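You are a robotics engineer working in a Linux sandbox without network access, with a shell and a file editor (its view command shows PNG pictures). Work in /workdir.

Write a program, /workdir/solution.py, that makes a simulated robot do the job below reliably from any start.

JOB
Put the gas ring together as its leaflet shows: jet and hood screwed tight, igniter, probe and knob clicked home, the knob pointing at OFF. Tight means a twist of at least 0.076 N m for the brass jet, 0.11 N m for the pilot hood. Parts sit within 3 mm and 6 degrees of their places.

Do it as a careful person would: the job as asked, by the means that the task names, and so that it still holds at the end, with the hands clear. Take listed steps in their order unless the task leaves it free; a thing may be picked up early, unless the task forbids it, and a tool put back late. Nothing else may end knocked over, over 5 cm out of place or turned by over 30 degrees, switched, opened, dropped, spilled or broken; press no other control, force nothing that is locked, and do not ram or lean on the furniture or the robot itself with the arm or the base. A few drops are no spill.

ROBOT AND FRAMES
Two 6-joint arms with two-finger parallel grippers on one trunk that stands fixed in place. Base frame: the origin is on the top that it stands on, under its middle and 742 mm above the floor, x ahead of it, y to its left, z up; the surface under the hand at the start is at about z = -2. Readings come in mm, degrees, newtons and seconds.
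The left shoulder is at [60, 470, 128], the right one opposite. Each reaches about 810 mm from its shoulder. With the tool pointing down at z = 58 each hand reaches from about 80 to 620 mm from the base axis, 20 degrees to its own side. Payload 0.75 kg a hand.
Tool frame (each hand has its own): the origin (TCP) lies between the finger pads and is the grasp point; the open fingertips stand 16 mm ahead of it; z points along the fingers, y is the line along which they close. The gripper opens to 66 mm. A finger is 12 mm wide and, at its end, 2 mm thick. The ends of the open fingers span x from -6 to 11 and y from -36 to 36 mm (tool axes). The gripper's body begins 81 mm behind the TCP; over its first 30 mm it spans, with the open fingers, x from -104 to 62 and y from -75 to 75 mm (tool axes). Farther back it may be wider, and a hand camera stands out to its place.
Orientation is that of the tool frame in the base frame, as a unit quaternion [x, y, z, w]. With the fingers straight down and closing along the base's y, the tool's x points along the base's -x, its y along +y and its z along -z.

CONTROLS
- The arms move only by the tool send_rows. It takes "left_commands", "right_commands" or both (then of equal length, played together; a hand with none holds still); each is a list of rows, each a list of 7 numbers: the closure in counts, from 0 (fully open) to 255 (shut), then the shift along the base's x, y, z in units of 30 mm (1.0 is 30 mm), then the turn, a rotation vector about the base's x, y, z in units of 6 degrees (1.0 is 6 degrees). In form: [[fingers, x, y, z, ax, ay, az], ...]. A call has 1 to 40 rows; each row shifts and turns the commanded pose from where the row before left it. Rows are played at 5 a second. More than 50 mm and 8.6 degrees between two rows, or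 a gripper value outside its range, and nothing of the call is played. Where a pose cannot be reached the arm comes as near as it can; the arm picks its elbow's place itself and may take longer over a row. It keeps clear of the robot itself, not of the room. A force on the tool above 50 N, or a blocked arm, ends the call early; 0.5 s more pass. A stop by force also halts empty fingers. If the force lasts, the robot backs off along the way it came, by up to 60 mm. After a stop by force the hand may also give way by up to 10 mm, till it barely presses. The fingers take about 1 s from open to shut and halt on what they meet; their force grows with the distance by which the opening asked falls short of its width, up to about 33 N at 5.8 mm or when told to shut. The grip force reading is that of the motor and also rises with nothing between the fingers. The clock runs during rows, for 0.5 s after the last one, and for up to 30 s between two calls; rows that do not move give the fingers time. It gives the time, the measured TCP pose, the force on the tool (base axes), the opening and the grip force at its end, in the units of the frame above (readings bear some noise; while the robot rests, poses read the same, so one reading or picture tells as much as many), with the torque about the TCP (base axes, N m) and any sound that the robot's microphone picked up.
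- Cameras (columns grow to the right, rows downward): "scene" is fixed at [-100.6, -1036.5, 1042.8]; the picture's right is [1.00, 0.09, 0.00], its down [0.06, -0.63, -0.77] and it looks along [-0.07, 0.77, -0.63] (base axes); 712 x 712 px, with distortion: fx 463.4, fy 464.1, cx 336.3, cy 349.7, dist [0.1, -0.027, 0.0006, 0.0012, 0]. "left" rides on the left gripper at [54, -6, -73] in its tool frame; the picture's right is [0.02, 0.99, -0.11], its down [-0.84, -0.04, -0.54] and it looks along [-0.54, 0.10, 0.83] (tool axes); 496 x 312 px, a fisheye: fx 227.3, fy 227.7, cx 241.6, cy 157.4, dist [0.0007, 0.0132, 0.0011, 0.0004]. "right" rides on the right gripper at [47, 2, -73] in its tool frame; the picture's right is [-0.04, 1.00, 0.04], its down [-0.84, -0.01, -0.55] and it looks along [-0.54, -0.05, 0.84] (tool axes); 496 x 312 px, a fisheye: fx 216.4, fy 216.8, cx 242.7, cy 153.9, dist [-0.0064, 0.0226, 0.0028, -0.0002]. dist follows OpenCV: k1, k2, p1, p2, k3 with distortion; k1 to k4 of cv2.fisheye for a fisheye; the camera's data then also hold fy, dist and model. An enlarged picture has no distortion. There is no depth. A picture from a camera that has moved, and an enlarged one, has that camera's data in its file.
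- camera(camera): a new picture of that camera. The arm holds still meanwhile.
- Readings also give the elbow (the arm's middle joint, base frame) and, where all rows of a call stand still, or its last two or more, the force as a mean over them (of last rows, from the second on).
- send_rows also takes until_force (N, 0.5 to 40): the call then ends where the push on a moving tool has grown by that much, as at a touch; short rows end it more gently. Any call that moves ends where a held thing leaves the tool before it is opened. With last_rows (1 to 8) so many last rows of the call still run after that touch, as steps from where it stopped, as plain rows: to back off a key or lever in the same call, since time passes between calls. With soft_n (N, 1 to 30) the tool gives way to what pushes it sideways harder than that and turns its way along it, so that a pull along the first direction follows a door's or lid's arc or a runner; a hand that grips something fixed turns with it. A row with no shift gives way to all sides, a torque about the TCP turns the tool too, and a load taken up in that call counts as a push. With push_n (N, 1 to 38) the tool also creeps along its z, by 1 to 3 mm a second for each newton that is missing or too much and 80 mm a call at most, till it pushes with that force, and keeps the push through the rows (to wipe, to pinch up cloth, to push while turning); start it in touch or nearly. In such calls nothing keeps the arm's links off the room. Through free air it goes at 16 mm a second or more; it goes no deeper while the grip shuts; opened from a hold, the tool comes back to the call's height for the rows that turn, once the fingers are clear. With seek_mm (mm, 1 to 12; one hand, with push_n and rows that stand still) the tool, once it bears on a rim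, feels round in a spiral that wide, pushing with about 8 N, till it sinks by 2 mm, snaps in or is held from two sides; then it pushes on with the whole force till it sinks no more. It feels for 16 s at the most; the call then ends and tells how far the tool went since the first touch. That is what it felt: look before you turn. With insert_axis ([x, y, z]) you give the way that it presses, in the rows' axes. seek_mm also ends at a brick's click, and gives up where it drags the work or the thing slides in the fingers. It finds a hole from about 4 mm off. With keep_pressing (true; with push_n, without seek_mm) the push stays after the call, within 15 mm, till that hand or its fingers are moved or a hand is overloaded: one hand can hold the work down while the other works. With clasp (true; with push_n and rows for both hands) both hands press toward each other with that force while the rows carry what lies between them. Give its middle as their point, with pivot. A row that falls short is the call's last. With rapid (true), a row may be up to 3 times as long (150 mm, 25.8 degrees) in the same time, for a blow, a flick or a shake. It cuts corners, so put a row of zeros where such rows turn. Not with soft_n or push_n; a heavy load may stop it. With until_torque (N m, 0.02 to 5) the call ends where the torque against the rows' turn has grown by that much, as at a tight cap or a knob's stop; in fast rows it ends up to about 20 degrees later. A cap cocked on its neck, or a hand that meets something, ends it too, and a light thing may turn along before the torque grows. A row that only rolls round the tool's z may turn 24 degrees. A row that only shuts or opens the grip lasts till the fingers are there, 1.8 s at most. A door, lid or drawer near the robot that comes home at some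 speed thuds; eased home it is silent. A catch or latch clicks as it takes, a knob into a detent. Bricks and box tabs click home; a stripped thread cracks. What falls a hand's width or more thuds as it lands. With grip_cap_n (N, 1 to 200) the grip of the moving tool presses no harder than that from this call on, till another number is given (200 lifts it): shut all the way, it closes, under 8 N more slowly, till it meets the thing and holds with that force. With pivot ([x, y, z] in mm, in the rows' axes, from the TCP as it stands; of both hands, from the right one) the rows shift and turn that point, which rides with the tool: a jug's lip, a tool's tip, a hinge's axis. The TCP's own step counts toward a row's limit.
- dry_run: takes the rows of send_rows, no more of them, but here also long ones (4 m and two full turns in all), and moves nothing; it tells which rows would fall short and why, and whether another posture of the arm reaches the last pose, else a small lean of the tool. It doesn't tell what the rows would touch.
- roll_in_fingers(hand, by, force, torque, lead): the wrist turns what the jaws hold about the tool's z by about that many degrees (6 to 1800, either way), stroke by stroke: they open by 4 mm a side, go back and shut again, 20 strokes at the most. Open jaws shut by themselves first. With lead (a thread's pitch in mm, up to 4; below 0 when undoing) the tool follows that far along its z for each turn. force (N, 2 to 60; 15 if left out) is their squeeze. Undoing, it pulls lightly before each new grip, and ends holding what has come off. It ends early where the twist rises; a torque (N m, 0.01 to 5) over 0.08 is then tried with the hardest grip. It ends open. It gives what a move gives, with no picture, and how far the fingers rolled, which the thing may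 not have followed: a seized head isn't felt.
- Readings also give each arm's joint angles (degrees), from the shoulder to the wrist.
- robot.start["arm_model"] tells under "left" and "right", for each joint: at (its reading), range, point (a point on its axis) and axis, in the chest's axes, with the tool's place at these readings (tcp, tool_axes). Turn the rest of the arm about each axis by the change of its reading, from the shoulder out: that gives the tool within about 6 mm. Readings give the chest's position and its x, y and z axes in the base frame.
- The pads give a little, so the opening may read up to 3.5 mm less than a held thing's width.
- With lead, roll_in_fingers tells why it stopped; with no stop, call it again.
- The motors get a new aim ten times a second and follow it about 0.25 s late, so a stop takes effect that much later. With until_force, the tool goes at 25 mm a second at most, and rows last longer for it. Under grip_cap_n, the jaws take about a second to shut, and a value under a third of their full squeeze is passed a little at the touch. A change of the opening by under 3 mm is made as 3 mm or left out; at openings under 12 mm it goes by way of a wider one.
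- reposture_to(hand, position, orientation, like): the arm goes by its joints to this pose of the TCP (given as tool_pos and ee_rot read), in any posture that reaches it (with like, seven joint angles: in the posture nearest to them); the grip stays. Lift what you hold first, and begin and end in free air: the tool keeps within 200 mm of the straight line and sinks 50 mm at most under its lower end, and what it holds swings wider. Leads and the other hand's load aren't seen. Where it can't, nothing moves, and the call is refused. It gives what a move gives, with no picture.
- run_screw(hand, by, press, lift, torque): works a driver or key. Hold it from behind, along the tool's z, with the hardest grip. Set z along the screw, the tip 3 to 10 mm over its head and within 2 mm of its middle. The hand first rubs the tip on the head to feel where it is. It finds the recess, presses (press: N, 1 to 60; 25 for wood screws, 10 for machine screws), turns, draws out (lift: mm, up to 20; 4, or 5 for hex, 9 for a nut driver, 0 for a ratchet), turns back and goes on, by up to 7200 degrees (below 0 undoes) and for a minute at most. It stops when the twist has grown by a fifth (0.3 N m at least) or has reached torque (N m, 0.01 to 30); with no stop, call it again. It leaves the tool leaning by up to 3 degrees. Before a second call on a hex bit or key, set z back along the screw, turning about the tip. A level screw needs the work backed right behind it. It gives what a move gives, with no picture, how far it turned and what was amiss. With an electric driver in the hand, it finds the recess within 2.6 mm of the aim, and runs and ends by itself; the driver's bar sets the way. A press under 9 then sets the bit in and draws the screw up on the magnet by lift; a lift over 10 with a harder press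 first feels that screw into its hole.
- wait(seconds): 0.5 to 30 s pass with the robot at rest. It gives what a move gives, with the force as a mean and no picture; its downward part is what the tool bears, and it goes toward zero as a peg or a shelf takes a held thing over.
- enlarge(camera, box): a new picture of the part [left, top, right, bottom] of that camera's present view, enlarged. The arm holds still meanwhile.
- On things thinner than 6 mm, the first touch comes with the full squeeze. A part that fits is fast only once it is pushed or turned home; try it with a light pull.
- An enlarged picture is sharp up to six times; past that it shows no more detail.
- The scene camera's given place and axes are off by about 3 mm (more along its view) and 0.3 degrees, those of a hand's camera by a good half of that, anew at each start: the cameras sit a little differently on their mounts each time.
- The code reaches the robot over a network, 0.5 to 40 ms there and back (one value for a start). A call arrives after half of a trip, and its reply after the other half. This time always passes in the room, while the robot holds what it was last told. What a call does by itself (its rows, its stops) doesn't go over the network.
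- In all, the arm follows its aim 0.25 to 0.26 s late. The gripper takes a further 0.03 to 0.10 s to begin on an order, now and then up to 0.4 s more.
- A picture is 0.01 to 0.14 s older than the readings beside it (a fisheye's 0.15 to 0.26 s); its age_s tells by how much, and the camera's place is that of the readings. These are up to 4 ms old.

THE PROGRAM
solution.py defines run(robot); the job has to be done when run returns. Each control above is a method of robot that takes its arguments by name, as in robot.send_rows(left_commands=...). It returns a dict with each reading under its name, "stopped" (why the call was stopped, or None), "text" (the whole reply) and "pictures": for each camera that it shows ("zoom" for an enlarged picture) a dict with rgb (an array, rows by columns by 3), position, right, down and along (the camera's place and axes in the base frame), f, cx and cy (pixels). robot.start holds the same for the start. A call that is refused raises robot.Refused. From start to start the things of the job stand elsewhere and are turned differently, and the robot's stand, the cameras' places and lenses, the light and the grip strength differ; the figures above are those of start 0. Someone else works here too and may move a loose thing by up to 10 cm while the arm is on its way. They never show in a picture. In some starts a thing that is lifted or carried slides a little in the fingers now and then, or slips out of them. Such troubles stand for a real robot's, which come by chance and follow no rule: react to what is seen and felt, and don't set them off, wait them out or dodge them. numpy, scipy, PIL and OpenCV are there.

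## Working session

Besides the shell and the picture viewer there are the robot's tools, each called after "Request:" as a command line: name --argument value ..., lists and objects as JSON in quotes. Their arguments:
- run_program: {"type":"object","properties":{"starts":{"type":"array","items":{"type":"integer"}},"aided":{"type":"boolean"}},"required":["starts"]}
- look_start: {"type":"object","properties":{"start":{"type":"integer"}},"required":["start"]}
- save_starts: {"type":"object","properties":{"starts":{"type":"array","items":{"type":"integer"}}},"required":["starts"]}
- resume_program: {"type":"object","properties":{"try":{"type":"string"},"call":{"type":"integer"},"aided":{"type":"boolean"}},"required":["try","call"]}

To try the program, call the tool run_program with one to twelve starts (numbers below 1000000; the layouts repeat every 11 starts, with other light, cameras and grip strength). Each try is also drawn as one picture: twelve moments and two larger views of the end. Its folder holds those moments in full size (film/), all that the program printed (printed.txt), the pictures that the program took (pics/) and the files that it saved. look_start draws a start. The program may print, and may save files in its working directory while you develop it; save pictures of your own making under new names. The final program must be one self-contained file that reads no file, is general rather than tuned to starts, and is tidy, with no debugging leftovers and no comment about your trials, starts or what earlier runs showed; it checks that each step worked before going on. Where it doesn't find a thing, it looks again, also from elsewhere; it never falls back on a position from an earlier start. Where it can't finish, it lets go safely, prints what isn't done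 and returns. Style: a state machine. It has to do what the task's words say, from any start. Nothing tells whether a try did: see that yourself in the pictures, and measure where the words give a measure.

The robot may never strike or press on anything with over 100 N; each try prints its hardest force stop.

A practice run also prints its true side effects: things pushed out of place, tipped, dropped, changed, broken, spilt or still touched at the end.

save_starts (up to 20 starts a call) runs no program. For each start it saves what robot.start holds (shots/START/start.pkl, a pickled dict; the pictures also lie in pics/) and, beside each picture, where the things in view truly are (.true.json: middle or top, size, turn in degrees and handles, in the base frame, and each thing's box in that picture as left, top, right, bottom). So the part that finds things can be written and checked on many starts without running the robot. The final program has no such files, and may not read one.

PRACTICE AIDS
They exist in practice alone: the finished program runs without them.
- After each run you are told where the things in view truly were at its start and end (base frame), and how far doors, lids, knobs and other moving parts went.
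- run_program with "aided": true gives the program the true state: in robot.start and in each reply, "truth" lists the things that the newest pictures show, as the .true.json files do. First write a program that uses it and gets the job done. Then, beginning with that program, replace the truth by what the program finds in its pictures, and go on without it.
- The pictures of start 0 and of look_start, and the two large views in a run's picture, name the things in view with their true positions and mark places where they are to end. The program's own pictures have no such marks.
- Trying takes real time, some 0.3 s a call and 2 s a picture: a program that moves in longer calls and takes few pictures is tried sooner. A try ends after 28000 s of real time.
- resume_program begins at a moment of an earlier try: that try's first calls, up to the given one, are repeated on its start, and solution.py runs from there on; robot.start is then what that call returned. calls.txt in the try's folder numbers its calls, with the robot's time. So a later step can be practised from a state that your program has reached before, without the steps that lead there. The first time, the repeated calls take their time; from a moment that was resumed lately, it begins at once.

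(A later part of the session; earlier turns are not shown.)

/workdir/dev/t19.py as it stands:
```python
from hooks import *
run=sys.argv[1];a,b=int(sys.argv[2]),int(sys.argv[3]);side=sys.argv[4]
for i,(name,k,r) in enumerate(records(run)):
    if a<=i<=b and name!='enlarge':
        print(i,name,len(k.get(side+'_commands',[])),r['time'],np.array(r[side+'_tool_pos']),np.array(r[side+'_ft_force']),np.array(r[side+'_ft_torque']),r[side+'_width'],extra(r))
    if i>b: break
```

View /workdir/pics/m.png

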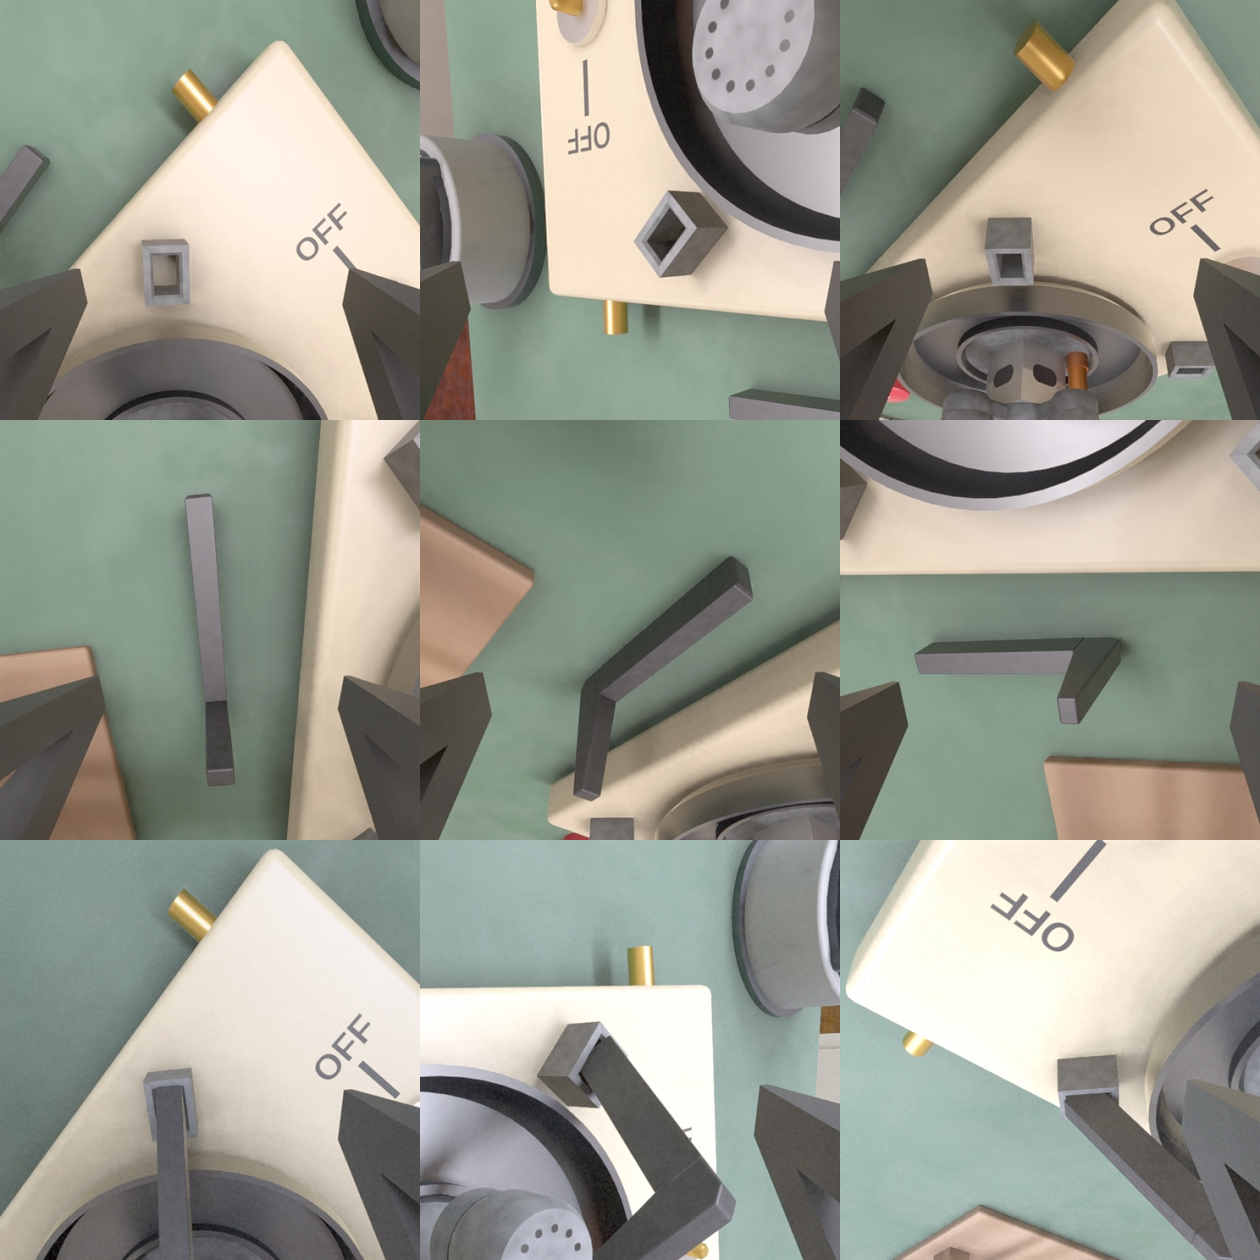

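```bash
cd /workdir && sed -n '/> plan 14[3-9][0-9]/,/> plan 2[0-9][0-9][0-9]/p' runs/039_start58/log.txt | grep -v -E "sight|review" | sed -E 's/ +/ /g' | cut -c1-150 | head -120; python3 dev/t19.py 039_start58 1452 1476 right | cut -c1-130
```

```text
> plan 1441 1472.3 2642
PLAN support 13 cost 12.6 R to 12 False lean 2 [ 308.89 -103.82 1.91] [137.07 80.15 27.84]
> approach 1441 1472.3 2642
#173 part 0.77 0.93 [ 1.47 -1. 2.39 0.18 -3.41 -2.11]
#174 part 0.75 0.86 [-0.63 0.07 -0.59 0.02 0.4 0.11]
> take 1449 1497.5 2658
 at part -2.0 [-0.39 -0.19 2.03 -0.03 -0.07 0.03] [-1. 0.4 3. ]
#175 held 0.76 8.9 [ 0.16 0.23 -0.3 0.05 -0.37 0.17]
> lift 1461 1506.9 2669
 [1475 send_rows] ['stopped in row 1 (right hand): the held thing left the tool; the commanded pose is now the measured one']
lift: the right arm was stopped: stopped in row 1 (right hand): the held thing left the tool; the commanded pose is now the measured one
> recover 1475 1518.9 2680
> search 1476 1520.6 2682
> take_stock 1498 1534.9 2697
 found support 0.6 [ -96.88 -110.47 -3.56] [0.2 0.98 0.08] True
> examine 1498 1534.9 2703
> examine 1521 1553.6 2720
#176#177#178#179#180#181#182#183#184#185#186#187#188#189#190#191#192#193#194#195#196#197#198#199#200#201#202#203#204#205#206#207#208#209#210#211#212#2
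> take_stock 1544 1577.0 2789
> examine 1544 1577.0 2804
> survey 1544 1577.0 2804
> take_stock 1648 1674.1 2888
 found support 0.73 [ 283.06 -120.93 18.26] [ 0.95 -0.19 0.25] True
> examine 1648 1674.1 2976
#288#289#290#291#292#293#294#295#296#297#298#299#300#301#302#303#304#305#306#307#308#309#310#311#312#313#314#315#316#317#318#319#320#321#322#323#324#3
 settled support 0.63 [ 281.33 -117.36 13.97] [0.98 0. 0.22] -0.6
> examine 1672 1722.2 3059
> plan 1672 1722.2 3059
PLAN support 13 cost 4.7 R to 13 True lean 11 [340.28 -99.71 3.96] [281.11 65.33 27.84]
> approach 1672 1722.2 3060
#432 part 0.72 1.0 [ 3.27 -2.4 -0.57 -0.91 -3.15 -0.64]
#433 part 0.61 0.86 [ 2.53 -0.13 1.62 0.21 -0.69 -0.22]
> take 1680 1767.8 3084
 at part -1.8 [ 0.35 0.36 1.8 -0.15 -0.08 -0.03] [1. 1.1 3.7]
#434 held 0.67 8.9 [-1.68 0.06 2.19 0.37 -1.07 -0.09]
> lift 1691 1776.0 3093
 socket [0.63 0.05] [-1.2 -0.6 -7.6]
#435 held 0.7 8.9 [ 0.89 0.21 -0.62 -0.36 0.13 0.18]
> carry 1710 1790.6 3111
#436 held 0.66 8.9 [ 0.01 -0.09 -0.3 0.15 -0.08 -0.07]
> seat 1715 1800.5 3122
#437 held 0.68 8.9 [ 0.55 0.15 -1. 0.03 -0.58 -0.06]
#438 body 0.68 [ 0.63 -0.19 -0.02 0.02 -0.05 0.25]
 base 0.69 [ 0.07 -0.13 -0.07 0.04 -0.04 -0.08]
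 entry [ 0.1 0.34 17.35 0.01 0.01 -0.02] [10.2 22.8 2.6]
 stuck [-0.27 -0.24 -3.36] [3.2 2.4 4.1]
 down [-0.07 0.77 1.46 0.46 0.37 -0.15] [ 6.7 8.6 14.3] 2
#439 held 0.66 8.9 [-0.26 -0.12 0.74 -0.6 1.23 0.07]
 SEAT support [ 0.85 0.76 0.88 -0.13]
> fasten 1756 1834.3 3192
> release 1756 1834.3 3192
> check 1763 1841.9 3203
#440 body 0.62 [-0.47 0. 0.02 0.01 0. 0.07]
 base 0.71 [ 0.14 0.18 -0.13 0.04 -0.04 0.01]
#441 part 0.57 1.0 [-2.89 0.65 -0.2 0.62 1.99 -0.24]
 CHECK support [ 2.96 -0.2 2.08 -0.24] [-0.81 0.54]
> inspect 1766 1842.9 3206
> plan 1791 1868.2 3237
PLAN support 12 cost 132.4 R to None False lean 27 [ 328.5 -107.95 24.74] [ 89.99 -24.91 25.18]
> approach 1791 1868.2 3239
#461 part 0.69 1.0 [ 0.5 -1.57 -0.64 -1.36 -1.68 -1.04]
#462 part 0.7 1.0 [-0.33 0.01 -0.17 0.1 -0.44 0.64]
> take 1799 1892.6 3254
 at part -0.1 [-0.67 1.06 0.06 -0.31 -0.07 -0.08] [-1.9 -2. 3.9]
#463 held 0.69 8.9 [ 0.25 0.12 -1.44 -0.04 -0.41 -0.17]
> lift 1809 1900.4 3262
> carry 1814 1905.4 3266
#464 held 0.72 8.9 [-0.36 0.08 2.89 0.06 -3.61 0.46]
> set_down 1819 1919.7 3280
#465 held 0.7 8.9 [ 0.1 0.05 -0.05 0.06 -0.33 0.11]
 set [ 3.24 -1.62 0.07 -0.54 -0.38 0.38] [2.1 1.3 8.3]
> release 1830 1928.9 3289
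> plan 1837 1934.3 3293
PLAN support 12 cost 132.5 R to None False lean 28 [ 89.98 -22.64 28.51] [ 90.3 -24.64 28.51]
> approach 1837 1934.3 3294
#466 part 0.53 1.0 [-7.34 0.89 12.34 1.27 2.11 -0.19]
> plan 1840 1937.9 3297
PLAN support 12 cost 50.2 R to None False lean 26 [100.75 -31.02 23.94] [217.34 -91.65 23.94]
> approach 1840 1937.9 3297
#467 part 0.61 0.64 [-0.36 -0.21 6.21 -0.11 -1.09 -0.5 ]
#468 part 0.58 0.71 [-1.09 -0.14 0.3 -0.02 1.24 -0.05]
> take 1846 1943.3 3302
 at part -0.5 [ 0.41 -0.54 0.54 0.01 0.23 -0.07] [ 0.2 -0.9 3.8]
#469 held 0.65 8.9 [ 1.35 0.17 9.71 0.5 -3.95 0.51]
> lift 1856 1951.2 3310
> carry 1861 1956.3 3314
#470 held 0.76 8.9 [ 6.81 0.04 5.97 0.03 -8.72 -0.15]
> set_down 1867 1970.8 3327
#471 held 0.79 8.9 [-0.96 -0.08 0.81 0.01 0.06 0.16]
 set [-0.28 -0.05 -1.63 -0.22 -0.31 -0.34] [0.5 0.5 7.1]
> release 1880 1981.3 3338
> plan 1886 1986.8 3341
PLAN support 12 cost 17.1 R to 12 True lean 56 [218.83 -91.39 23.27] [137.53 80.17 27.64]
> approach 1886 1986.8 3342
#472 part 0.5 1.0 [-7.06 0.42 7.87 0.55 0.98 0.03]
> plan 1890 1991.5 3345
PLAN support 12 cost 14.0 R to 12 True lean 55 [209.58 -92.83 18.33] [137.53 80.17 27.64]
> approach 1890 1991.5 3346
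#473 part 0.5 0.86 [-1.79 -0.09 -1.1 0.04 0.61 -0.04]
#474 part 0.47 1.0 [-2.08 -0.3 -0.9 -0.08 0.72 -0.11]
> take 1897 1998.0 3351
 at part -0.5 [-0.18 0.33 0.5 -0.13 0.13 -0.28] [-1.2 0.3 3.8]
#475 held 0.75 9.2 [ 2.86 0.19 4.85 0.19 -10.72 0.24]
> lift 1907 2005.6 3359
> carry 1912 2010.5 3363
#476 held 0.67 9.2 [ 0.11 -0.01 -0.12 0.1 -0.04 -0.09]
> seat 1918 2025.5 3379
#477 held 0.7 9.2 [-0.26 -0.02 0.24 -0.15 0.15 -0.16]
#478 body 0.58 [-0.87 -0.43 0.11 -0.05 0.01 -0.24]
 base 0.71 [ 0.16 -0.17 -0.01 -0. -0. -0.03]
 entry [ 0.47 -0.21 16.15 0.18 -0.27 -0.08] [-0.2 0.6 1.2]
 down [-0.31 0.09 -0.15 0.15 -0.02 -0.04] [1. 8.9 7. ] 2
#479 held 0.67 9.2 [ 0.6 -0. -0.57 -0.07 -0.31 0.07]
 SEAT support [ 0.04 0.3 0.3 -0.09]
> fasten 1939 2042.7 3412
> release 1939 2042.7 3412
> check 1945 2049.2 3420
#480 body 0.52 [ 0.47 0.16 0.66 0.08 -0.04 0.07]
 base 0.74 [ 0.22 0.14 -0.14 -0.02 -0.03 0.14]
#481 part 0.57 1.0 [-0.57 0.79 4.59 0.55 -1.25 -0.3 ]
1452 send_rows 1 1499.9 [ 304.2 -110.2   90.8] [0.8 2.1 4.1] [-0.18  0.16 -0.01] 25.7 []
1453 send_rows 1 1500.8 [ 305.9 -110.8   83.9] [-0.6 -1.3  2.7] [ 0.01  0.07 -0.01] 25.7 []
1454 send_rows 1 1501.5 [ 306.  -110.7   79.5] [0.  0.3 3.2] [-0.23  0.18 -0.05] 25.7 []
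1455 send_rows 1 1502.3 [ 306.  -110.9   76.2] [ 0.  -0.4  2.9] [-0.18  0.11 -0.04] 25.7 []
1456 send_rows 1 1503.0 [ 306.1 -110.7   74.8] [0.8 2.  3.9] [-0.19  0.17 -0.04] 25.7 []
1457 send_rows 1 1503.8 [ 306.5 -110.3   72.5] [0.8 1.7 3.6] [-0.23  0.15 -0.05] 25.7 []
1458 send_rows 1 1504.5 [ 306.3 -110.8   69.8] [-1.   0.4  3. ] [-0.1   0.01 -0.03] 25.7 []
1459 send_rows 1 1505.8 [ 306.5 -110.9   69.8] [1.4 1.8 3.9] [-0.21  0.2  -0.07] 8.9 []
1460 wait 0 1506.9 [ 306.5 -110.9   69.8] [1.7 2.9 3.7] [-0.2   0.16 -0.06] 8.9 []
1463 send_rows 1 1509.8 [ 306.3 -110.9   69.8] [ 0.4 -0.5 -5.2] [ 0.23 -0.24  0.05] 8.9 []
1464 send_rows 1 1510.5 [ 305.6 -110.8   70.8] [-0.6 -1.1 -7.4] [ 0.2  -0.21  0.01] 8.9 []
1465 send_rows 1 1511.3 [ 305.7 -110.3   72.7] [-0.5 -1.5 -7. ] [ 0.19 -0.2  -0.02] 8.9 []
1466 send_rows 1 1512.0 [ 305.4 -110.6   74.8] [-0.8 -1.  -7.5] [ 0.23 -0.17  0.04] 8.9 []
1467 send_rows 1 1512.8 [ 306.6 -110.6   78.2] [ 0.8  0.2 -6.2] [ 0.14 -0.03  0.01] 8.9 []
1468 send_rows 1 1513.5 [ 306.1 -111.1   80.3] [-1.  -1.1 -7.4] [ 0.29 -0.08  0.02] 8.9 []
1469 send_rows 1 1514.3 [ 306.8 -110.6   82.4] [-0.7  0.6 -7.7] [ 0.19 -0.18  0.07] 8.9 []
1470 send_rows 1 1515.0 [ 307.4 -110.6   85.9] [ 1.8  3.9 -4.2] [-0.18  0.08 -0.04] 8.9 []
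1471 send_rows 1 1515.7 [ 307.5 -110.6   88.7] [ 3.   5.2 -4. ] [ 0.08 -0.12  0.02] 8.9 []
1472 send_rows 1 1516.5 [ 306.2 -111.3   89.8] [-0.3 -0.2 -7.5] [ 0.2  -0.18  0.03] 8.9 []
1473 send_rows 1 1517.2 [ 305.8 -112.3   91.2] [-0.5 -1.  -7.1] [ 0.27 -0.09  0.01] 8.9 []
1474 send_rows 1 1518.0 [ 306.3 -111.6   94.7] [ 0.  -0.4 -5.7] [ 0.25 -0.1  -0.02] 9.9 []
1475 send_rows 1 1518.9 [ 306.1 -111.1   95.9] [ 0.  -0.5 -0.4] [ 0.05 -0.1   0.02] 0.0 ['stopped in row 1 (right hand): the held 
1476 send_rows 6 1520.6 [ 304.7 -111.8  160.2] [ 0.1 -1.3 -6.8] [ 0.17 -0.18  0.  ] 0.0 []
```

```bash
cd /workdir && sed -n '/^def support_shape/,/^def [a-z_]*(/p' src/b_models.py | head -30; sed -n '/^class Kind/,$p' src/b_models.py; ls runs | head -50 | tr '\n' ' '
```

```text
def support_shape():
    s = Shape()
    s.prism(rectangle(7.45, 4.54, 0), rectangle(7.45, 4.54, 72.7), 0, 12)
    s.loop(rectangle(7.45, 4.54, 0), 10)
    side = np.array([(7.45, 0, 72.7), (7.45, 0, 83.5), (3.95, 0, 87), (-48.7, 0, 87), (-48.7, 0, 81.1), (-7.45, 0, 72.7)])
    faces = [side + (0, y, 0) for y in (-4.54, 4.54)]
    for k, (along, across) in enumerate(((2, 4), (1, 6), (9, 6), (2, 10), (8, 6))):
        for face in faces:
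            s.line(face[k], face[k + 1], along)
        s.line(side[k] - (0, 3.6, 0), side[k] + (0, 3.6, 0), across)
    s.hulls.append(np.vstack(faces))
    return s


FINGER = np.vstack([box((-6, 11), (0, 2.5), (16,)), box((-11, 15), (1, 10), (0,)),
                    box((-27, 30), (3.8, 29), (-45,)), box((-20, 20), (5.3, 32), (-69,))])
PALM = Shape(box((-18, 20), (-78, 78), (-69, -95)), box((-118, -35), (-26, 26), (-92, -137)),
             box((-36, 30), (-30, 30), (-95, -230)), box((20, 70), (-22, 22), (-60, -100)))


def finger_shape(opening):
class Kind:
    """A sort of part.

    opening: of the jaws on the way to it.  depth: how far it slides on after
    the first touch.  hover: the height over its seat from which it is let down.
    proud: how high it may stand before it is fastened.  catch: from how far aside
    its chamfer leads it in.  wiggle: the degrees by which it is twisted where it
    sticks.  folds: its symmetry about z.  rests: the ways it can lie.
    marks: fine edges, tried at each spin.
    """

    def __init__(self, scale, name, shape, colour, grasps, opening, depth, hover,
                 proud=0, catch=3, wiggle=3, folds=24, rests=(0, 180, 90), marks=Shape(), spins=(0,)):
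        self.name, self.colour, self.opening, self.catch, self.wiggle = name, colour, opening, catch, wiggle
        self.shape = shape.scaled(scale)
        self.marked = shape.scaled(scale).join(marks.scaled(scale), WORLD)
        self.depth, self.hover, self.proud = depth * scale, hover * scale, proud * scale
        self.entered = 0.6 * self.proud + 0.4 * self.depth  # lower than this over its seat, it has found its way in
        self.turns, self.spins = rz(np.arange(folds) * 360 / folds), rz(spins)
        self.grasps, self.widths, self.costs = (np.array(column, float) for column in zip(*grasps))
        self.grasps[:, :3, 3] += (scale - 1) * apply(self.grasps, [PAD])[:, 0]
        self.widths *= scale
        self.rests = [shift(z=-apply(R, self.shape.corners)[:, 2].min()) @ R for R in rx(rests)]
        self.skin = self.shape.skin(6)
        core = np.vstack([0.4 * hull.mean(0) + 0.6 * hull for hull in self.shape.hulls if np.ptp(hull[:, 0]) > 8 * scale])
        self.core = core[np.linspace(0, len(core) - 1, 14).astype(int)]

    @property
    def round(self):
        return len(self.turns) > 4

    def attitudes(self, rest, step=10):
        """The headings of a way of lying that give different outlines."""
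        span = 360 if abs(rest[2, 2]) < 0.9 else 1 if self.round or len(self.spins) > 1 else 360 // len(self.turns)
        return rz(range(0, span, step)) @ shift(*-apply(rest, [self.shape.middle])[0, :2]) @ rest

    def nearest(self, pose, other):
        """Of the poses that look like pose, the one that is turned least from the other."""
        alike = pose @ self.turns
        return alike[(alike[:, :3, 0] @ other[:3, 0]).argmax()]

    def nearest_grasp(self, grasp):
        """The listed grasp that is most like one that has slid or swung: (index, pose)."""
        listed = self.turns[:, None] @ self.grasps
        gaps = norm(apply(listed - grasp, FINGER), axis=-1).mean(-1)
        best = np.unravel_index(gaps.argmin(), gaps.shape)
        return best[1], listed[best]


def make_kinds(scale):
    kind = partial(Kind, scale)
    pin = dict(shape=pin_shape(), grasps=pin_grasps(), opening=25, depth=7.4, hover=22, proud=2.5, wiggle=15, rests=(0, 90))
    kinds = [
        kind("jet", turned_shape(4.75, (8.3, 0), (8.8, 1.3), (8.8, 12.7), (6.14, 15.1)), BRASS, round_grasps(17.6, 15.1, 9.5),
             opening=36, depth=7.5, hover=22, proud=4.5),
        kind("igniter", colour=grey(-0.1, 2), **pin),
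        kind("probe", colour=COPPER, **pin),
        kind("collar", collar_shape(), ((0.02, -0.16, -3), (0.45, 0.4, 0.7)), round_grasps(33.6, 37.2, 30),
             opening=52, depth=9.1, hover=66, catch=1, folds=4, rests=(0, 90)),
        kind("dish", dish_shape(), grey(-3, 0.4), [(pinch((0, y, 19.5), 0, t), 2.9, 0) for y in (-76, 76) for t in (-10, 0, 10)],
             opening=18, depth=5.7, hover=76, rests=(0,)),
        kind("cross", cross_shape(), ((0.09, -2, -1), (0.6, 0.4, 0.7)),
             [(pinch((0, 0, 26 + abs(t) / 12), 45, t), 16.6, 0) for t in TILTS],
             opening=32, depth=5.8, hover=30, folds=4, rests=(0,)),
        kind("head", turned_shape(9, (12.6, 0), (14.15, 4.2), (14.15, 14.7), (12.23, 17.8)), grey(-0.9, 0.6),
             round_grasps(28.2, 17.8, 9), opening=44, depth=8.5, hover=23, marks=head_holes(), spins=range(-15, 15, 5)),
        kind("hood", turned_shape(3.85, (11.05, 0), (11.05, 11.15), (8.42, 13.8)), grey(-0.3, 2), round_grasps(22.1, 13.8, 8.7),
             opening=38, depth=10, hover=25, proud=3.8),
        kind("support", support_shape(), grey(-3, 0.05), support_grasps(),
             opening=25, depth=16.7, hover=31, folds=1, rests=(0, 90, -90)),
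        kind("knob", turned_shape(5.1, (17.7, 0), (16.28, 19.6)), RED, round_grasps(34.2, 21, 11, range(0, 360, 15)),
             opening=52, depth=11.9, hover=26, proud=7, folds=1, marks=knob_mark(), spins=range(0, 360, 3)),
    ]
    return {kind.name: kind for kind in kinds}
002_start0 003_start0 004_start0 005_start0 005_start17 005_start4 006_start0 006_start4 007_start0 008_start0 009_start0 010_start0 011_start0 012_start0 013_start0 014_start0 014_start1 014_start6 014_start8 015_start0 016_start0 017_start0 018_start0 019_start0 020_start0 021_start0 021_start3 022_start1 022_start10 022_start13 022_start16 022_start18 022_start4 022_start6 022_start8 022_start9 030_start3 031_start13 032_start1001 034_start22 035_start0 035_start1 036_start31 036_start32 036_start33 036_start34 036_start35 036_start36 036_start37 036_start38 
```

```bash
cd /workdir && cat src/g_route.py; sed -n '/^def pinch/,/^class Kind/p' src/b_models.py
```

```text
# ------------------------------------------------------------------ routes

TWISTS = {"jet": 0.076, "hood": 0.11}  # N m
CLICKS = ("igniter", "probe", "knob")
RELAY = 5.0  # the cost of putting a part down for a new grasp

# One pick and place: the arm, its grasp (index and pose on the part), where the
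# part goes, the step whose seat that is (None on the table), and whether it stays there.
Move = namedtuple("Move", "cost side style intent target seat final")


def square(kind, grasps):
    """Whether grasps are near enough to the part's axis for fastening it."""
    limit = 3.5 if kind.name in TWISTS else 22 if kind.name in CLICKS else 180
    return angle_deg(grasps[..., :3, 2], -UP) <= limit


class Router:
    """Finds how a part can get to a seat, by way of stops where one grasp does not do."""

    def __init__(self, scene, arms, part):
        self.scene, self.arms, self.part, self.kind = scene, arms, part, part.kind
        self.terrain = scene.terrain(part)

    def holds(self, pose, wound=False):
        """For each arm and grasp: the cost of holding the part at a pose, and the best of its symmetric turns.

        With wound, that is one which leaves the wrist a long clockwise stroke.
        """
        kind = self.kind
        tools = pose @ kind.turns[:, None] @ kind.grasps
        costs = np.array([hold_costs(arm, tools, kind.opening, kind.hover, self.terrain) for arm in self.arms])
        rolls = np.array([arm.joints(tools)[..., 5] for arm in self.arms])
        return costs.min(1) + kind.costs / 2, (costs + wound * rolls).argmin(1)

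    def free_spots(self):
        """Places on the table with room: two that both arms reach well, and one near the part."""
        heights = self.terrain.maps[0].reshape(Terrain.SIZE)
        bare = heights < self.scene.table + 3
        spots = box(range(120, 520, 10), self.scene.centre[1] + np.arange(-400, 401, 10), [max(self.scene.table, heights.min())])
        room = cv2.distanceTransform(bare.astype(np.uint8), cv2.DIST_L2, 5)[tuple(Terrain.cells(spots).T)] * Terrain.CELL
        room -= max(self.kind.opening / 2, norm(self.kind.shape.corners[:, :2], axis=1).max())
        reaches = np.array([norm(spots[:, :2] - arm.shoulder[:2], axis=1) for arm in self.arms])
        shared = np.maximum(reaches.max(0) - 530, 0) / 3
        near = norm(spots - self.part.middle, axis=1) / 20 + abs(reaches.min(0) - 380) / 10
        found = []
        for burden in (shared, shared, near):
            k = np.where(room > 10, np.minimum(room, 40) - burden, -np.inf).argmax()
            found += [spots[k]] * bool(room[k] > 10)
            room[norm(spots - spots[k], axis=1) < 60] = 0
        return found

    def stops(self, step, forced):
        """Where the part can be left for a new grasp: (pose, seat, cost)."""
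        scene, kind = self.scene, self.kind
        seats = [i for i in scene.todo if STEPS[i].name == kind.name and (i == step or kind.name == "support")]
        stops = [(scene.seat_of(i), i, RELAY) for i in seats]
        rests = [(WORLD, RELAY + 1)] * (kind.name != "support")
        if self.part.pose[2, 2] < 0.7:
            rests += [(rest, RELAY + 3) for rest in kind.rests if abs(rest[2, 2]) < 0.5]
        if self.part.pose[2, 2] < 0.7 or forced and not rests:
            rests.append((shift(z=-self.part.bottom) @ self.part.pose, RELAY + 25))  # as it is, though it may fall over
        for spot, (rest, cost) in itertools.product(self.free_spots(), rests):
            headings = rz(range(0, 360, 90)) if kind.name == "knob" and rest is WORLD else kind.attitudes(rest, 45)
            stops += [(shift(*spot) @ heading, None, cost) for heading in headings]
        return stops

    def hardest_seat(self):
        """Of like seats, the one to fill first, so that the others can serve as stops."""
        take = self.holds(self.part.pose)[0]
        seats = {i: self.scene.seat_of(i) for i in self.scene.todo if STEPS[i].name == self.kind.name}
        return max(seats, key=lambda i: ((take + self.holds(seats[i])[0]).min(), norm(seats[i][:3, 3] - self.part.middle)))

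    def next_move(self, step, held=None, set_down=False):
        """The first move of the cheapest route.  held is the move whose grasp is already taken, if any."""
        kind, seat = self.kind, self.scene.seat_of(step)
        take, turns = self.holds(self.part.pose, self.part.seat == step and kind.name in TWISTS)
        take = take + self.part.penalties[:len(take)]
        if held:
            take[:] = np.inf
            take[held.side, held.style] = 0
        finish = np.where(square(kind, kind.grasps), self.holds(seat)[0], np.inf)
        options = [] if set_down else [(take + finish, seat, step, True)]
        if set_down or (take + finish).min() > RELAY + 2:
            stops = self.stops(step, set_down)
            leave = np.array([self.holds(pose)[0] for pose, _, _ in stops])
            fees = np.array([fee for _, _, fee in stops])
            ends = finish
            for _ in range(3):
                onward = leave + (fees + np.minimum((leave + ends).min((1, 2)), 99 if set_down else np.inf))[:, None, None]
                ends = np.minimum(finish, onward.min(0))
            options += [(take + costs, pose, index, False) for costs, (pose, index, _) in zip(onward, stops)
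                        if index is None or not set_down]
        best = min(options, key=lambda option: option[0].min(), default=None)
        if best is None or np.isinf(best[0].min()):
            return None
        side, style = np.unravel_index(best[0].argmin(), take.shape)
        intent = held.intent if held else kind.turns[turns[side, style]] @ kind.grasps[style]
        return Move(best[0].min(), side, style, intent, *best[1:])
def pinch(point, heading, tilt):
    """The tool's pose on a part; a tilt above 0 lifts the camera's side."""
    return shift(*point) @ rz(heading) @ ry(tilt) @ DOWN @ shift(*-PAD)


def tip_drop(tilt):
    """How high the pads must be for the fingertips to clear the surface."""
    return 2 + np.max(apply(ry(tilt), FINGER[:4] - PAD)[:, 2])


def lying_grasps(z, heading, width, depth, cost=4):
    """Grasps of a part that lies on its side; a corner of the fingertips goes that far past its axis."""
    grasps = []
    for tilt in (-140, -130, -90, -50, -40, 40, 50, 90, 130, 140):
        grasp, side = pinch((0, 0, z), 0, tilt), -np.sign(tilt)
        excess = np.max(side * apply(grasp, FINGER[:4])[:, 0]) - depth
        grasps.append((rz(heading) @ shift(-side * max(excess, 0)) @ grasp, width, cost))
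    return grasps


def round_grasps(width, height, least=0.0, headings=(0,)):
    """Grasps across a low part, from above, from below and from the side: (pose, width, cost)."""
    grasps = []
    for heading, tilt in itertools.product(headings, TILTS):
        z = max(least, tip_drop(tilt))
        grasps.append((pinch((0, 0, z), heading, tilt), width, 0))
        grasps.append((pinch((0, 0, height - z), heading, tilt + 180), width, 1))
    return grasps + [grasp for heading in headings for grasp in lying_grasps(0.7 * height, heading, width, width / 2 - 2)]


def pin_grasps():
    upright = [(pinch((0, 0, z), 0, tilt), 11.6, cost) for tilt in TILTS for z, cost in ((22, 0), (30, 0.5))]
    return upright + [grasp for z in (11, 19, 27, 34) for grasp in lying_grasps(z, 0, 11.6, 4.4, 4 + abs(z - 25) / 4)]


def support_grasps():
    """Low grasps from which the camera sees the foot cost least."""
    shape, foot, grasps = support_shape(), box((-7.45, 7.45), (0,), (0,)), []
    for heading, tilt, (z, cost) in itertools.product((0, 180), TILTS, ((48, 0), (58, 1), (70, 2.5))):
        eyes = apply(pinch((0, 0, z), heading, [tilt - 8, tilt, tilt + 8]), [(50, 0, -73)])[:, 0]
        blind = sum(shape.hides(eye, foot, -0.1).all() for eye in eyes)
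        grasps.append((pinch((0, 0, z), heading, tilt), 9.1, cost + 2.5 * blind))
    for heading, (z, cost) in itertools.product((90, 270), ((46, 4), (60, 5), (28, 8), (10, 12))):
        grasps += lying_grasps(z, heading, 14.9, 3.3, cost)
    for heading, tilt, point in itertools.product((0, 180), range(0, 360, 30), ((0, 0, 10), (0, 0, 48), (0, 0, 80), (-35, 0, 83))):
        grasps.append((pinch(point, heading, tilt), 9.1, 24))
    return grasps


# Ranges of log(red / green), log(blue / green) and log(green), less those of the table.
TABLE = (-0.09, -0.08, -1.2), (0.075, 0.075, 0.8)
CREAM = (0.15, -0.42, -0.8), (0.68, 0.1, 2)  # the body's enamel and the wooden rack
BRIGHT = (-0.05, -0.5, 0.25), (0.7, 0.35, 2)  # the enamel, also where it is overexposed
BRASS = (0.1, -2, -0.7), (0.75, -0.2, 2)
COPPER = (0.4, -2, -1.6), (2, -0.12, 0.4)
RED = (0.65, -0.6, -2), (3, 0.6, 1)


def grey(darkest, brightest):
    return (0.06, -0.16, darkest), (0.45, 0.4, brightest)


class Kind:
```

```bash
cd /workdir && sed -n '1,/^def turned_shape/p' src/b_models.py; sed -n '1,/^def viewpoints/p' src/e_plan.py
```

```text
# ------------------------------------------------------------------ shapes

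def circle(radius, z, n, centre=(0, 0)):
    a = np.arange(n) * 2 * np.pi / n
    return np.c_[centre[0] + radius * np.cos(a), centre[1] + radius * np.sin(a), z + 0 * a]


def rectangle(a, b, z):
    return np.array([[a, b, z], [-a, b, z], [-a, -b, z], [a, -b, z]], float)


def box(xs, ys, zs):
    return np.array(list(itertools.product(xs, ys, zs)), float)


class Shape:
    """A rigid thing: samples of its edges and round outlines, and its convex solids."""

    def __init__(self, *hulls):
        self.edges = np.zeros((0, 6))  # point, direction
        self.limbs = np.zeros((0, 9))  # centre, axis, radius, taper, side
        self.hulls = list(hulls)

    def line(self, a, b, n):
        step = np.subtract(b, a)
        t = (np.arange(n)[:, None] + 0.7) / (n + 0.4)
        self.edges = np.vstack([self.edges, np.c_[a + t * step, 0 * t + step / norm(step)]])

    def loop(self, corners, n):
        for a, b in zip(corners, np.roll(corners, -1, 0)):
            self.line(a, b, n)

    def ring(self, radius, z, n, centre=(0, 0)):
        self.edges = np.vstack([self.edges, np.c_[circle(radius, z, n, centre), np.cross(UP, circle(1, 0, n))]])

    def rod(self, a, b, r0, r1, n):
        step = np.subtract(b, a)
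        for t, side in itertools.product((np.arange(n) + 0.5) / max(n, 1), (-1, 1)):
            limb = [*(a + t * step), *(step / norm(step)), r0 + t * (r1 - r0), (r1 - r0) / norm(step), side]
            self.limbs = np.vstack([self.limbs, limb])

    def lathe(self, profile, n, centre=(0, 0)):
        slopes = np.arctan2(*np.diff(profile, axis=0).T)
        for (radius, z), bend in zip(profile, [1, *abs(np.diff(slopes)), 1]):
            if bend > 23 * DEG:  # a gentler one shows no edge
                self.ring(radius, z, n, centre)
        for (r0, z0), (r1, z1) in zip(profile, profile[1:]):
            self.rod((*centre, z0), (*centre, z1), r0, r1, int((z1 - z0) / 2.6))
        self.hulls.append(np.vstack([circle(radius, z, 20, centre) for radius, z in profile]))

    def prism(self, low, high, n, m):
        self.loop(low, n)
        self.loop(high, n)
        for a, b in zip(low, high):
            self.line(a, b, m)
        self.hulls.append(np.vstack([low, high]))

    def join(self, other, T):
        """Add another shape, carried (and perhaps scaled) by T."""
        scale = norm(T[:3, 0])
        R = T[:3, :3].T / scale
        e, m = other.edges, other.limbs
        self.edges = np.vstack([self.edges, np.c_[apply(T, e[:, :3]), e[:, 3:] @ R]])
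        self.limbs = np.vstack([self.limbs, np.c_[apply(T, m[:, :3]), m[:, 3:6] @ R, m[:, 6] * scale, m[:, 7:]]])
        self.hulls += [apply(T, hull) for hull in other.hulls]
        return self

    def scaled(self, scale):
        return Shape().join(self, np.diag([scale, scale, scale, 1]))

    @cached_property
    def planes(self):
        return [np.unique(np.round(ConvexHull(hull).equations, 5), axis=0) for hull in self.hulls]

    @cached_property
    def corners(self):
        return np.vstack(self.hulls)

    @cached_property
    def middle(self):
        return (self.corners.min(0) + self.corners.max(0)) / 2

    @cached_property
    def radius(self):
        return norm(self.corners - self.middle, axis=1).max()

    def skin(self, spacing):
        """Points on the surface, about that far apart."""
        points = [self.corners]
        for hull in self.hulls:
            for triangle in hull[ConvexHull(hull).simplices]:
                n = int(2 * np.ptp(triangle, axis=0).max() / spacing) + 1
                points.append(np.array([(i, j, n - i - j) for i in range(n + 1) for j in range(n + 1 - i)]) @ triangle / n)
        points = np.vstack(points)
        return points[np.unique(np.round(points / spacing), axis=0, return_index=True)[1]]

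    def outline(self, eye):
        """Points and directions of all edges as seen from the eye, and which of them exist."""
        centre, axis, radius, taper, side = np.split(self.limbs, [3, 6, 7, 8], axis=1)
        height = ((eye - centre) * axis).sum(1, keepdims=True)
        out = eye - centre - height * axis
        distance = norm(out, axis=1, keepdims=True) + 1e-9
        c = np.clip((radius + taper * height) / distance, -1, 1)
        normal = (c * out + side * np.sqrt(1 - c * c) * np.cross(axis, out)) / distance
        return (np.vstack([self.edges[:, :3], centre + radius * normal]),
                np.vstack([self.edges[:, 3:], axis + taper * normal]),
                np.r_[np.ones(len(self.edges), bool), abs(c[:, 0]) < 0.9])

    def holds(self, points, grow):
        return np.any([(points @ planes[:, :3].T + planes[:, 3] < grow).all(1) for planes in self.planes], axis=0)

    def hides(self, eye, points, grow):
        hidden = np.zeros(len(points), bool)
        for planes in self.planes:
            slope = (points - eye) @ planes[:, :3].T + 1e-9
            t = (grow - planes[:, :3] @ eye - planes[:, 3]) / slope
            hidden |= np.where(slope < 0, t, 0).max(1, initial=0) < np.where(slope > 0, t, 1).min(1, initial=1)
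        return hidden


# The gas ring at its nominal size.  Each thing's origin is the middle of its
# foot; the body's is on the burner's axis, with x toward the knob.
DECK = 32.0
BUSH = 21.97
SPINDLE = (128.07, -18.71)
PEG = 38.45
SOCKETS = [rz(a) @ shift(100, 0, DECK) for a in (45, 135, 225, 315)]


def body_shape():
    s = Shape()
    s.lathe([(40.25, 0), (40.25, 3.6), (38.37, 5.7)], 48)
    s.prism(rectangle(11.96, 11.96, 5.7), rectangle(11.96, 11.96, 13.13), 6, 1)
    s.loop(rectangle(10.82, 10.82, 14.78), 6)
    s.hulls.append(np.vstack([rectangle(11.96, 11.96, 13.13), rectangle(10.82, 10.82, 14.78)]))
    s.lathe([(3.58, 14.78), (3.58, 21.5), (2.6, 22.27)], 8)
    for x in (-BUSH, BUSH):
        s.lathe([(6.71, 5.7), (6.71, 14.96)], 20, (x, -BUSH))
        s.ring(4.29, 14.96, 10, (x, -BUSH))
    for socket in shift(z=-DECK) @ SOCKETS:
        s.prism(apply(socket, rectangle(11.65, 8.85, 0)), apply(socket, rectangle(11.65, 8.85, 16.75)), 7, 5)
    s.lathe([(13.03, 0), (13.03, 3.64)], 32, SPINDLE)
    s.lathe([(3.68, 3.64), (3.68, 14.5), (2.58, 15.55)], 8, SPINDLE)
    for x in (-1.43, 1.43):
        s.line((SPINDLE[0] + x, 0.46, 0), (SPINDLE[0] + x, 21.84, 0), 8)
    rim = rectangle(126.15, 93.4, -4.5) + (32.65, 0, 0)
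    for a, b in zip(rim, np.roll(rim, -1, 0)):
        s.rod(a, b, 4.5, 4.5, 14)
    s.hulls.append(np.vstack([rim + 4.49 * UP, box((-98, 163.3), (-97.9, 97.9), (-4.5, -DECK))]))
    return Shape().join(s, shift(z=DECK))


def turned_shape(bore, *profile):
# ---------------------------------------------------------------- planning

STAND_OFF = 42.0  # of the hand before it goes in for a grasp
REACH = 590.0  # from the shoulder to the wrist, while travelling
BOARD = 7.3  # the height of the rack's board
LEAFLET_SLOPE = 1.75  # it leans back on a stand at the table's far side


def disc(radius):
    return cv2.getStructuringElement(cv2.MORPH_ELLIPSE, (2 * radius + 1,) * 2)


class Terrain:
    """A height map of the table, with copies that are grown sideways by rising margins."""

    CELL, CORNER, SIZE = 2.0, np.array([-200, -1200]), np.array([520, 1200])
    MARGINS = (0, 1, 2, 4, 8)  # cells

    def __init__(self, chart, hulls, ground=-np.inf):
        heights = np.maximum(chart, self.paint(hulls), dtype=np.float32)
        heights[abs(heights - ground) < 3] = ground  # the surface that a part lies on is as high as the part says
        self.maps = np.array([cv2.dilate(heights, disc(radius)).ravel() for radius in self.MARGINS])

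    @classmethod
    def cells(cls, points):
        return np.clip(np.round((points[..., :2] - cls.CORNER) / cls.CELL), 0, cls.SIZE - 1).astype(np.int32)

    @classmethod
    def places(cls):
        return np.dstack([*(np.indices(cls.SIZE) * cls.CELL + cls.CORNER[:, None, None]), np.zeros(cls.SIZE)])

    @classmethod
    def paint(cls, hulls):
        heights = np.full(cls.SIZE, -99, np.float32)
        for hull in sorted(hulls, key=lambda corners: corners[:, 2].max()):
            cv2.fillConvexPoly(heights, cv2.convexHull(cls.cells(hull)[:, ::-1].copy()), hull[:, 2].max())
        return heights

    @classmethod
    def uncharted(cls):
        """What is allowed for before the table has been looked at."""
        return np.clip(LEAFLET_SLOPE * (cls.places()[..., 0] - 490), 100, 260).astype(np.float32)

    @classmethod
    def carve(cls, pictures, table, known, holders):
        """Chart the things that have no model: wherever a picture shows bare table, the line of sight is free."""
        places = cls.places()
        heights = np.full(cls.SIZE, 110, np.float32)
        for z in (0, 12, 25, 40, 60, 85):
            unsure = heights > z
            free = np.hstack([sum(picture.share(TABLE, points) for picture in pictures)
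                              for points in np.array_split(places[unsure, None] + (table + z) * UP, 40)])
            heights[unsure] = np.where(free > (z > 0), z, heights[unsure])
        heights = cv2.medianBlur(heights, 5)
        x, bare = places[..., 0], heights == 0
        near, far = np.where(bare, x, 999).min(0), np.where(bare, x, 0).max(0)
        wall = np.percentile(far[bare.any(0)], 85)
        far = ndimage.minimum_filter1d(ndimage.median_filter(np.where(far > 440, far, wall), 61), 25)
        heights[(x < near) | (cv2.dilate(cls.paint(known), disc(5)) > table)] = 0
        heights = np.minimum(heights, 4 * cls.CELL * cv2.distanceTransform((heights > 0).astype(np.uint8), cv2.DIST_L2, 5))
        heights = cv2.morphologyEx(heights, cv2.MORPH_OPEN, disc(5))
        if holders:
            heights[(cv2.dilate(cls.paint([np.vstack(holders)]), disc(20)) > table) & ~bare] = BOARD
        beyond = np.where(far < wall - 90, np.minimum(LEAFLET_SLOPE * (x - far), 260), 900)
        return np.where(x > wall + 30, 900, np.where(x > far, beyond, heights)).astype(np.float32)

    def crowding(self, points, headroom=0.0):
        """A cost for each cloud of points: 0 with ample room, infinite in collision.

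        The margins below the points are headroom times those beside them.
        """
        index = self.cells(points) @ (self.SIZE[1], 1)
        touched = sum((points[..., 2] - heights[index]).min(-1) < headroom * margin * self.CELL
                      for heights, margin in zip(self.maps, self.MARGINS))
        return np.array([0, 0.4, 1.5, 3, 6, np.inf])[touched]


def hold_costs(arm, tools, opening, lift, terrain):
    """What it costs to take or leave a part at each of these tool poses."""
    lean = angle_deg(tools[..., :3, 2], -UP)
    glance = angle_deg((tools @ arm.mount)[..., :3, 2], -UP)
    cost = arm.strain(tools) + arm.strain(tools @ shift(z=-STAND_OFF)) / 2 + arm.strain(shift(z=lift) @ tools) / 2
    cost += np.where(lean > 56, np.inf, lean / 25 + (lean / 35) ** 2) + np.maximum(glance - 40, 0) / 15
    for points, headroom, most in ((hand_skin(opening), 0, np.inf), (palm_sweep(STAND_OFF), 1.5, 15)):
        able = np.isfinite(cost)
        batches = np.array_split(tools[able], able.sum() // 40 + 1)
        cost[able] += np.minimum(np.hstack([terrain.crowding(apply(batch, points), headroom) for batch in batches]), most)
    return cost


def raised(arm, T, height, reach):
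    """Joint angles for the tool pose lifted to that height, and drawn in till the wrist is within reach."""
    if height <= T[2, 3] and reach == REACH:
        return arm.joints(T)
    T = shift(z=height - T[2, 3]) @ T
    wrist = T[:3, 3] - HAND * T[:3, 2] - arm.shoulder
    excess = max(0, 1 - np.sqrt(max(reach ** 2 - wrist[2] ** 2, 200 ** 2)) / norm(wrist[:2]))
    return np.clip(arm.joints(shift(*-excess * wrist[:2]) @ T), LOWER_LIMITS - 5 * DEG, UPPER_LIMITS + 2 * DEG)


def between(a, b, n):
    """Joint angles from a to b in about n steps, the first and the last half as long."""
    return a + np.r_[(np.arange(n) + 0.5) / n, 1][:, None] * (b - a)


def find_path(arm, goal, terrain, load):
    """Joint angles that take the hand, and the points load (tool frame), up and over to above a pose."""
    skin = np.vstack([hand_skin(20)[::2], hand_skin(66)[::2], load])
    low = max(arm.tool[2, 3], goal[2, 3])
    options = []
    for reach, height in itertools.product((REACH, 420), np.arange(low, max(low, 290) + 1, 15)):
        vias = [raised(arm, T, height, r) for T, r in ((arm.tool, REACH), (arm.tool, reach), (goal, reach), (goal, REACH))]
        path, cost = list(arm.line(arm.tool, arm.tool_at(vias[0]), 25)), 0
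        for a, b in zip(vias, vias[1:]):
            if (a != b).any():
                n = int(max(norm((arm.tool_at(b) - arm.tool_at(a))[:3, 3]) / 38, abs(b - a).max() / (8 * DEG))) + 1
                path += list(between(a, b, n))
                cost = max(cost, terrain.crowding(apply(arm.tool_at(between(a, b, 3 * n)), skin) - 11 * UP).max())
        options.append((cost, -height, path))
        if cost < 1:
            break
    return min(options, key=lambda option: option[:2])[2]


def viewpoints(arm, point, distances, terrain, over_deg=12):
```

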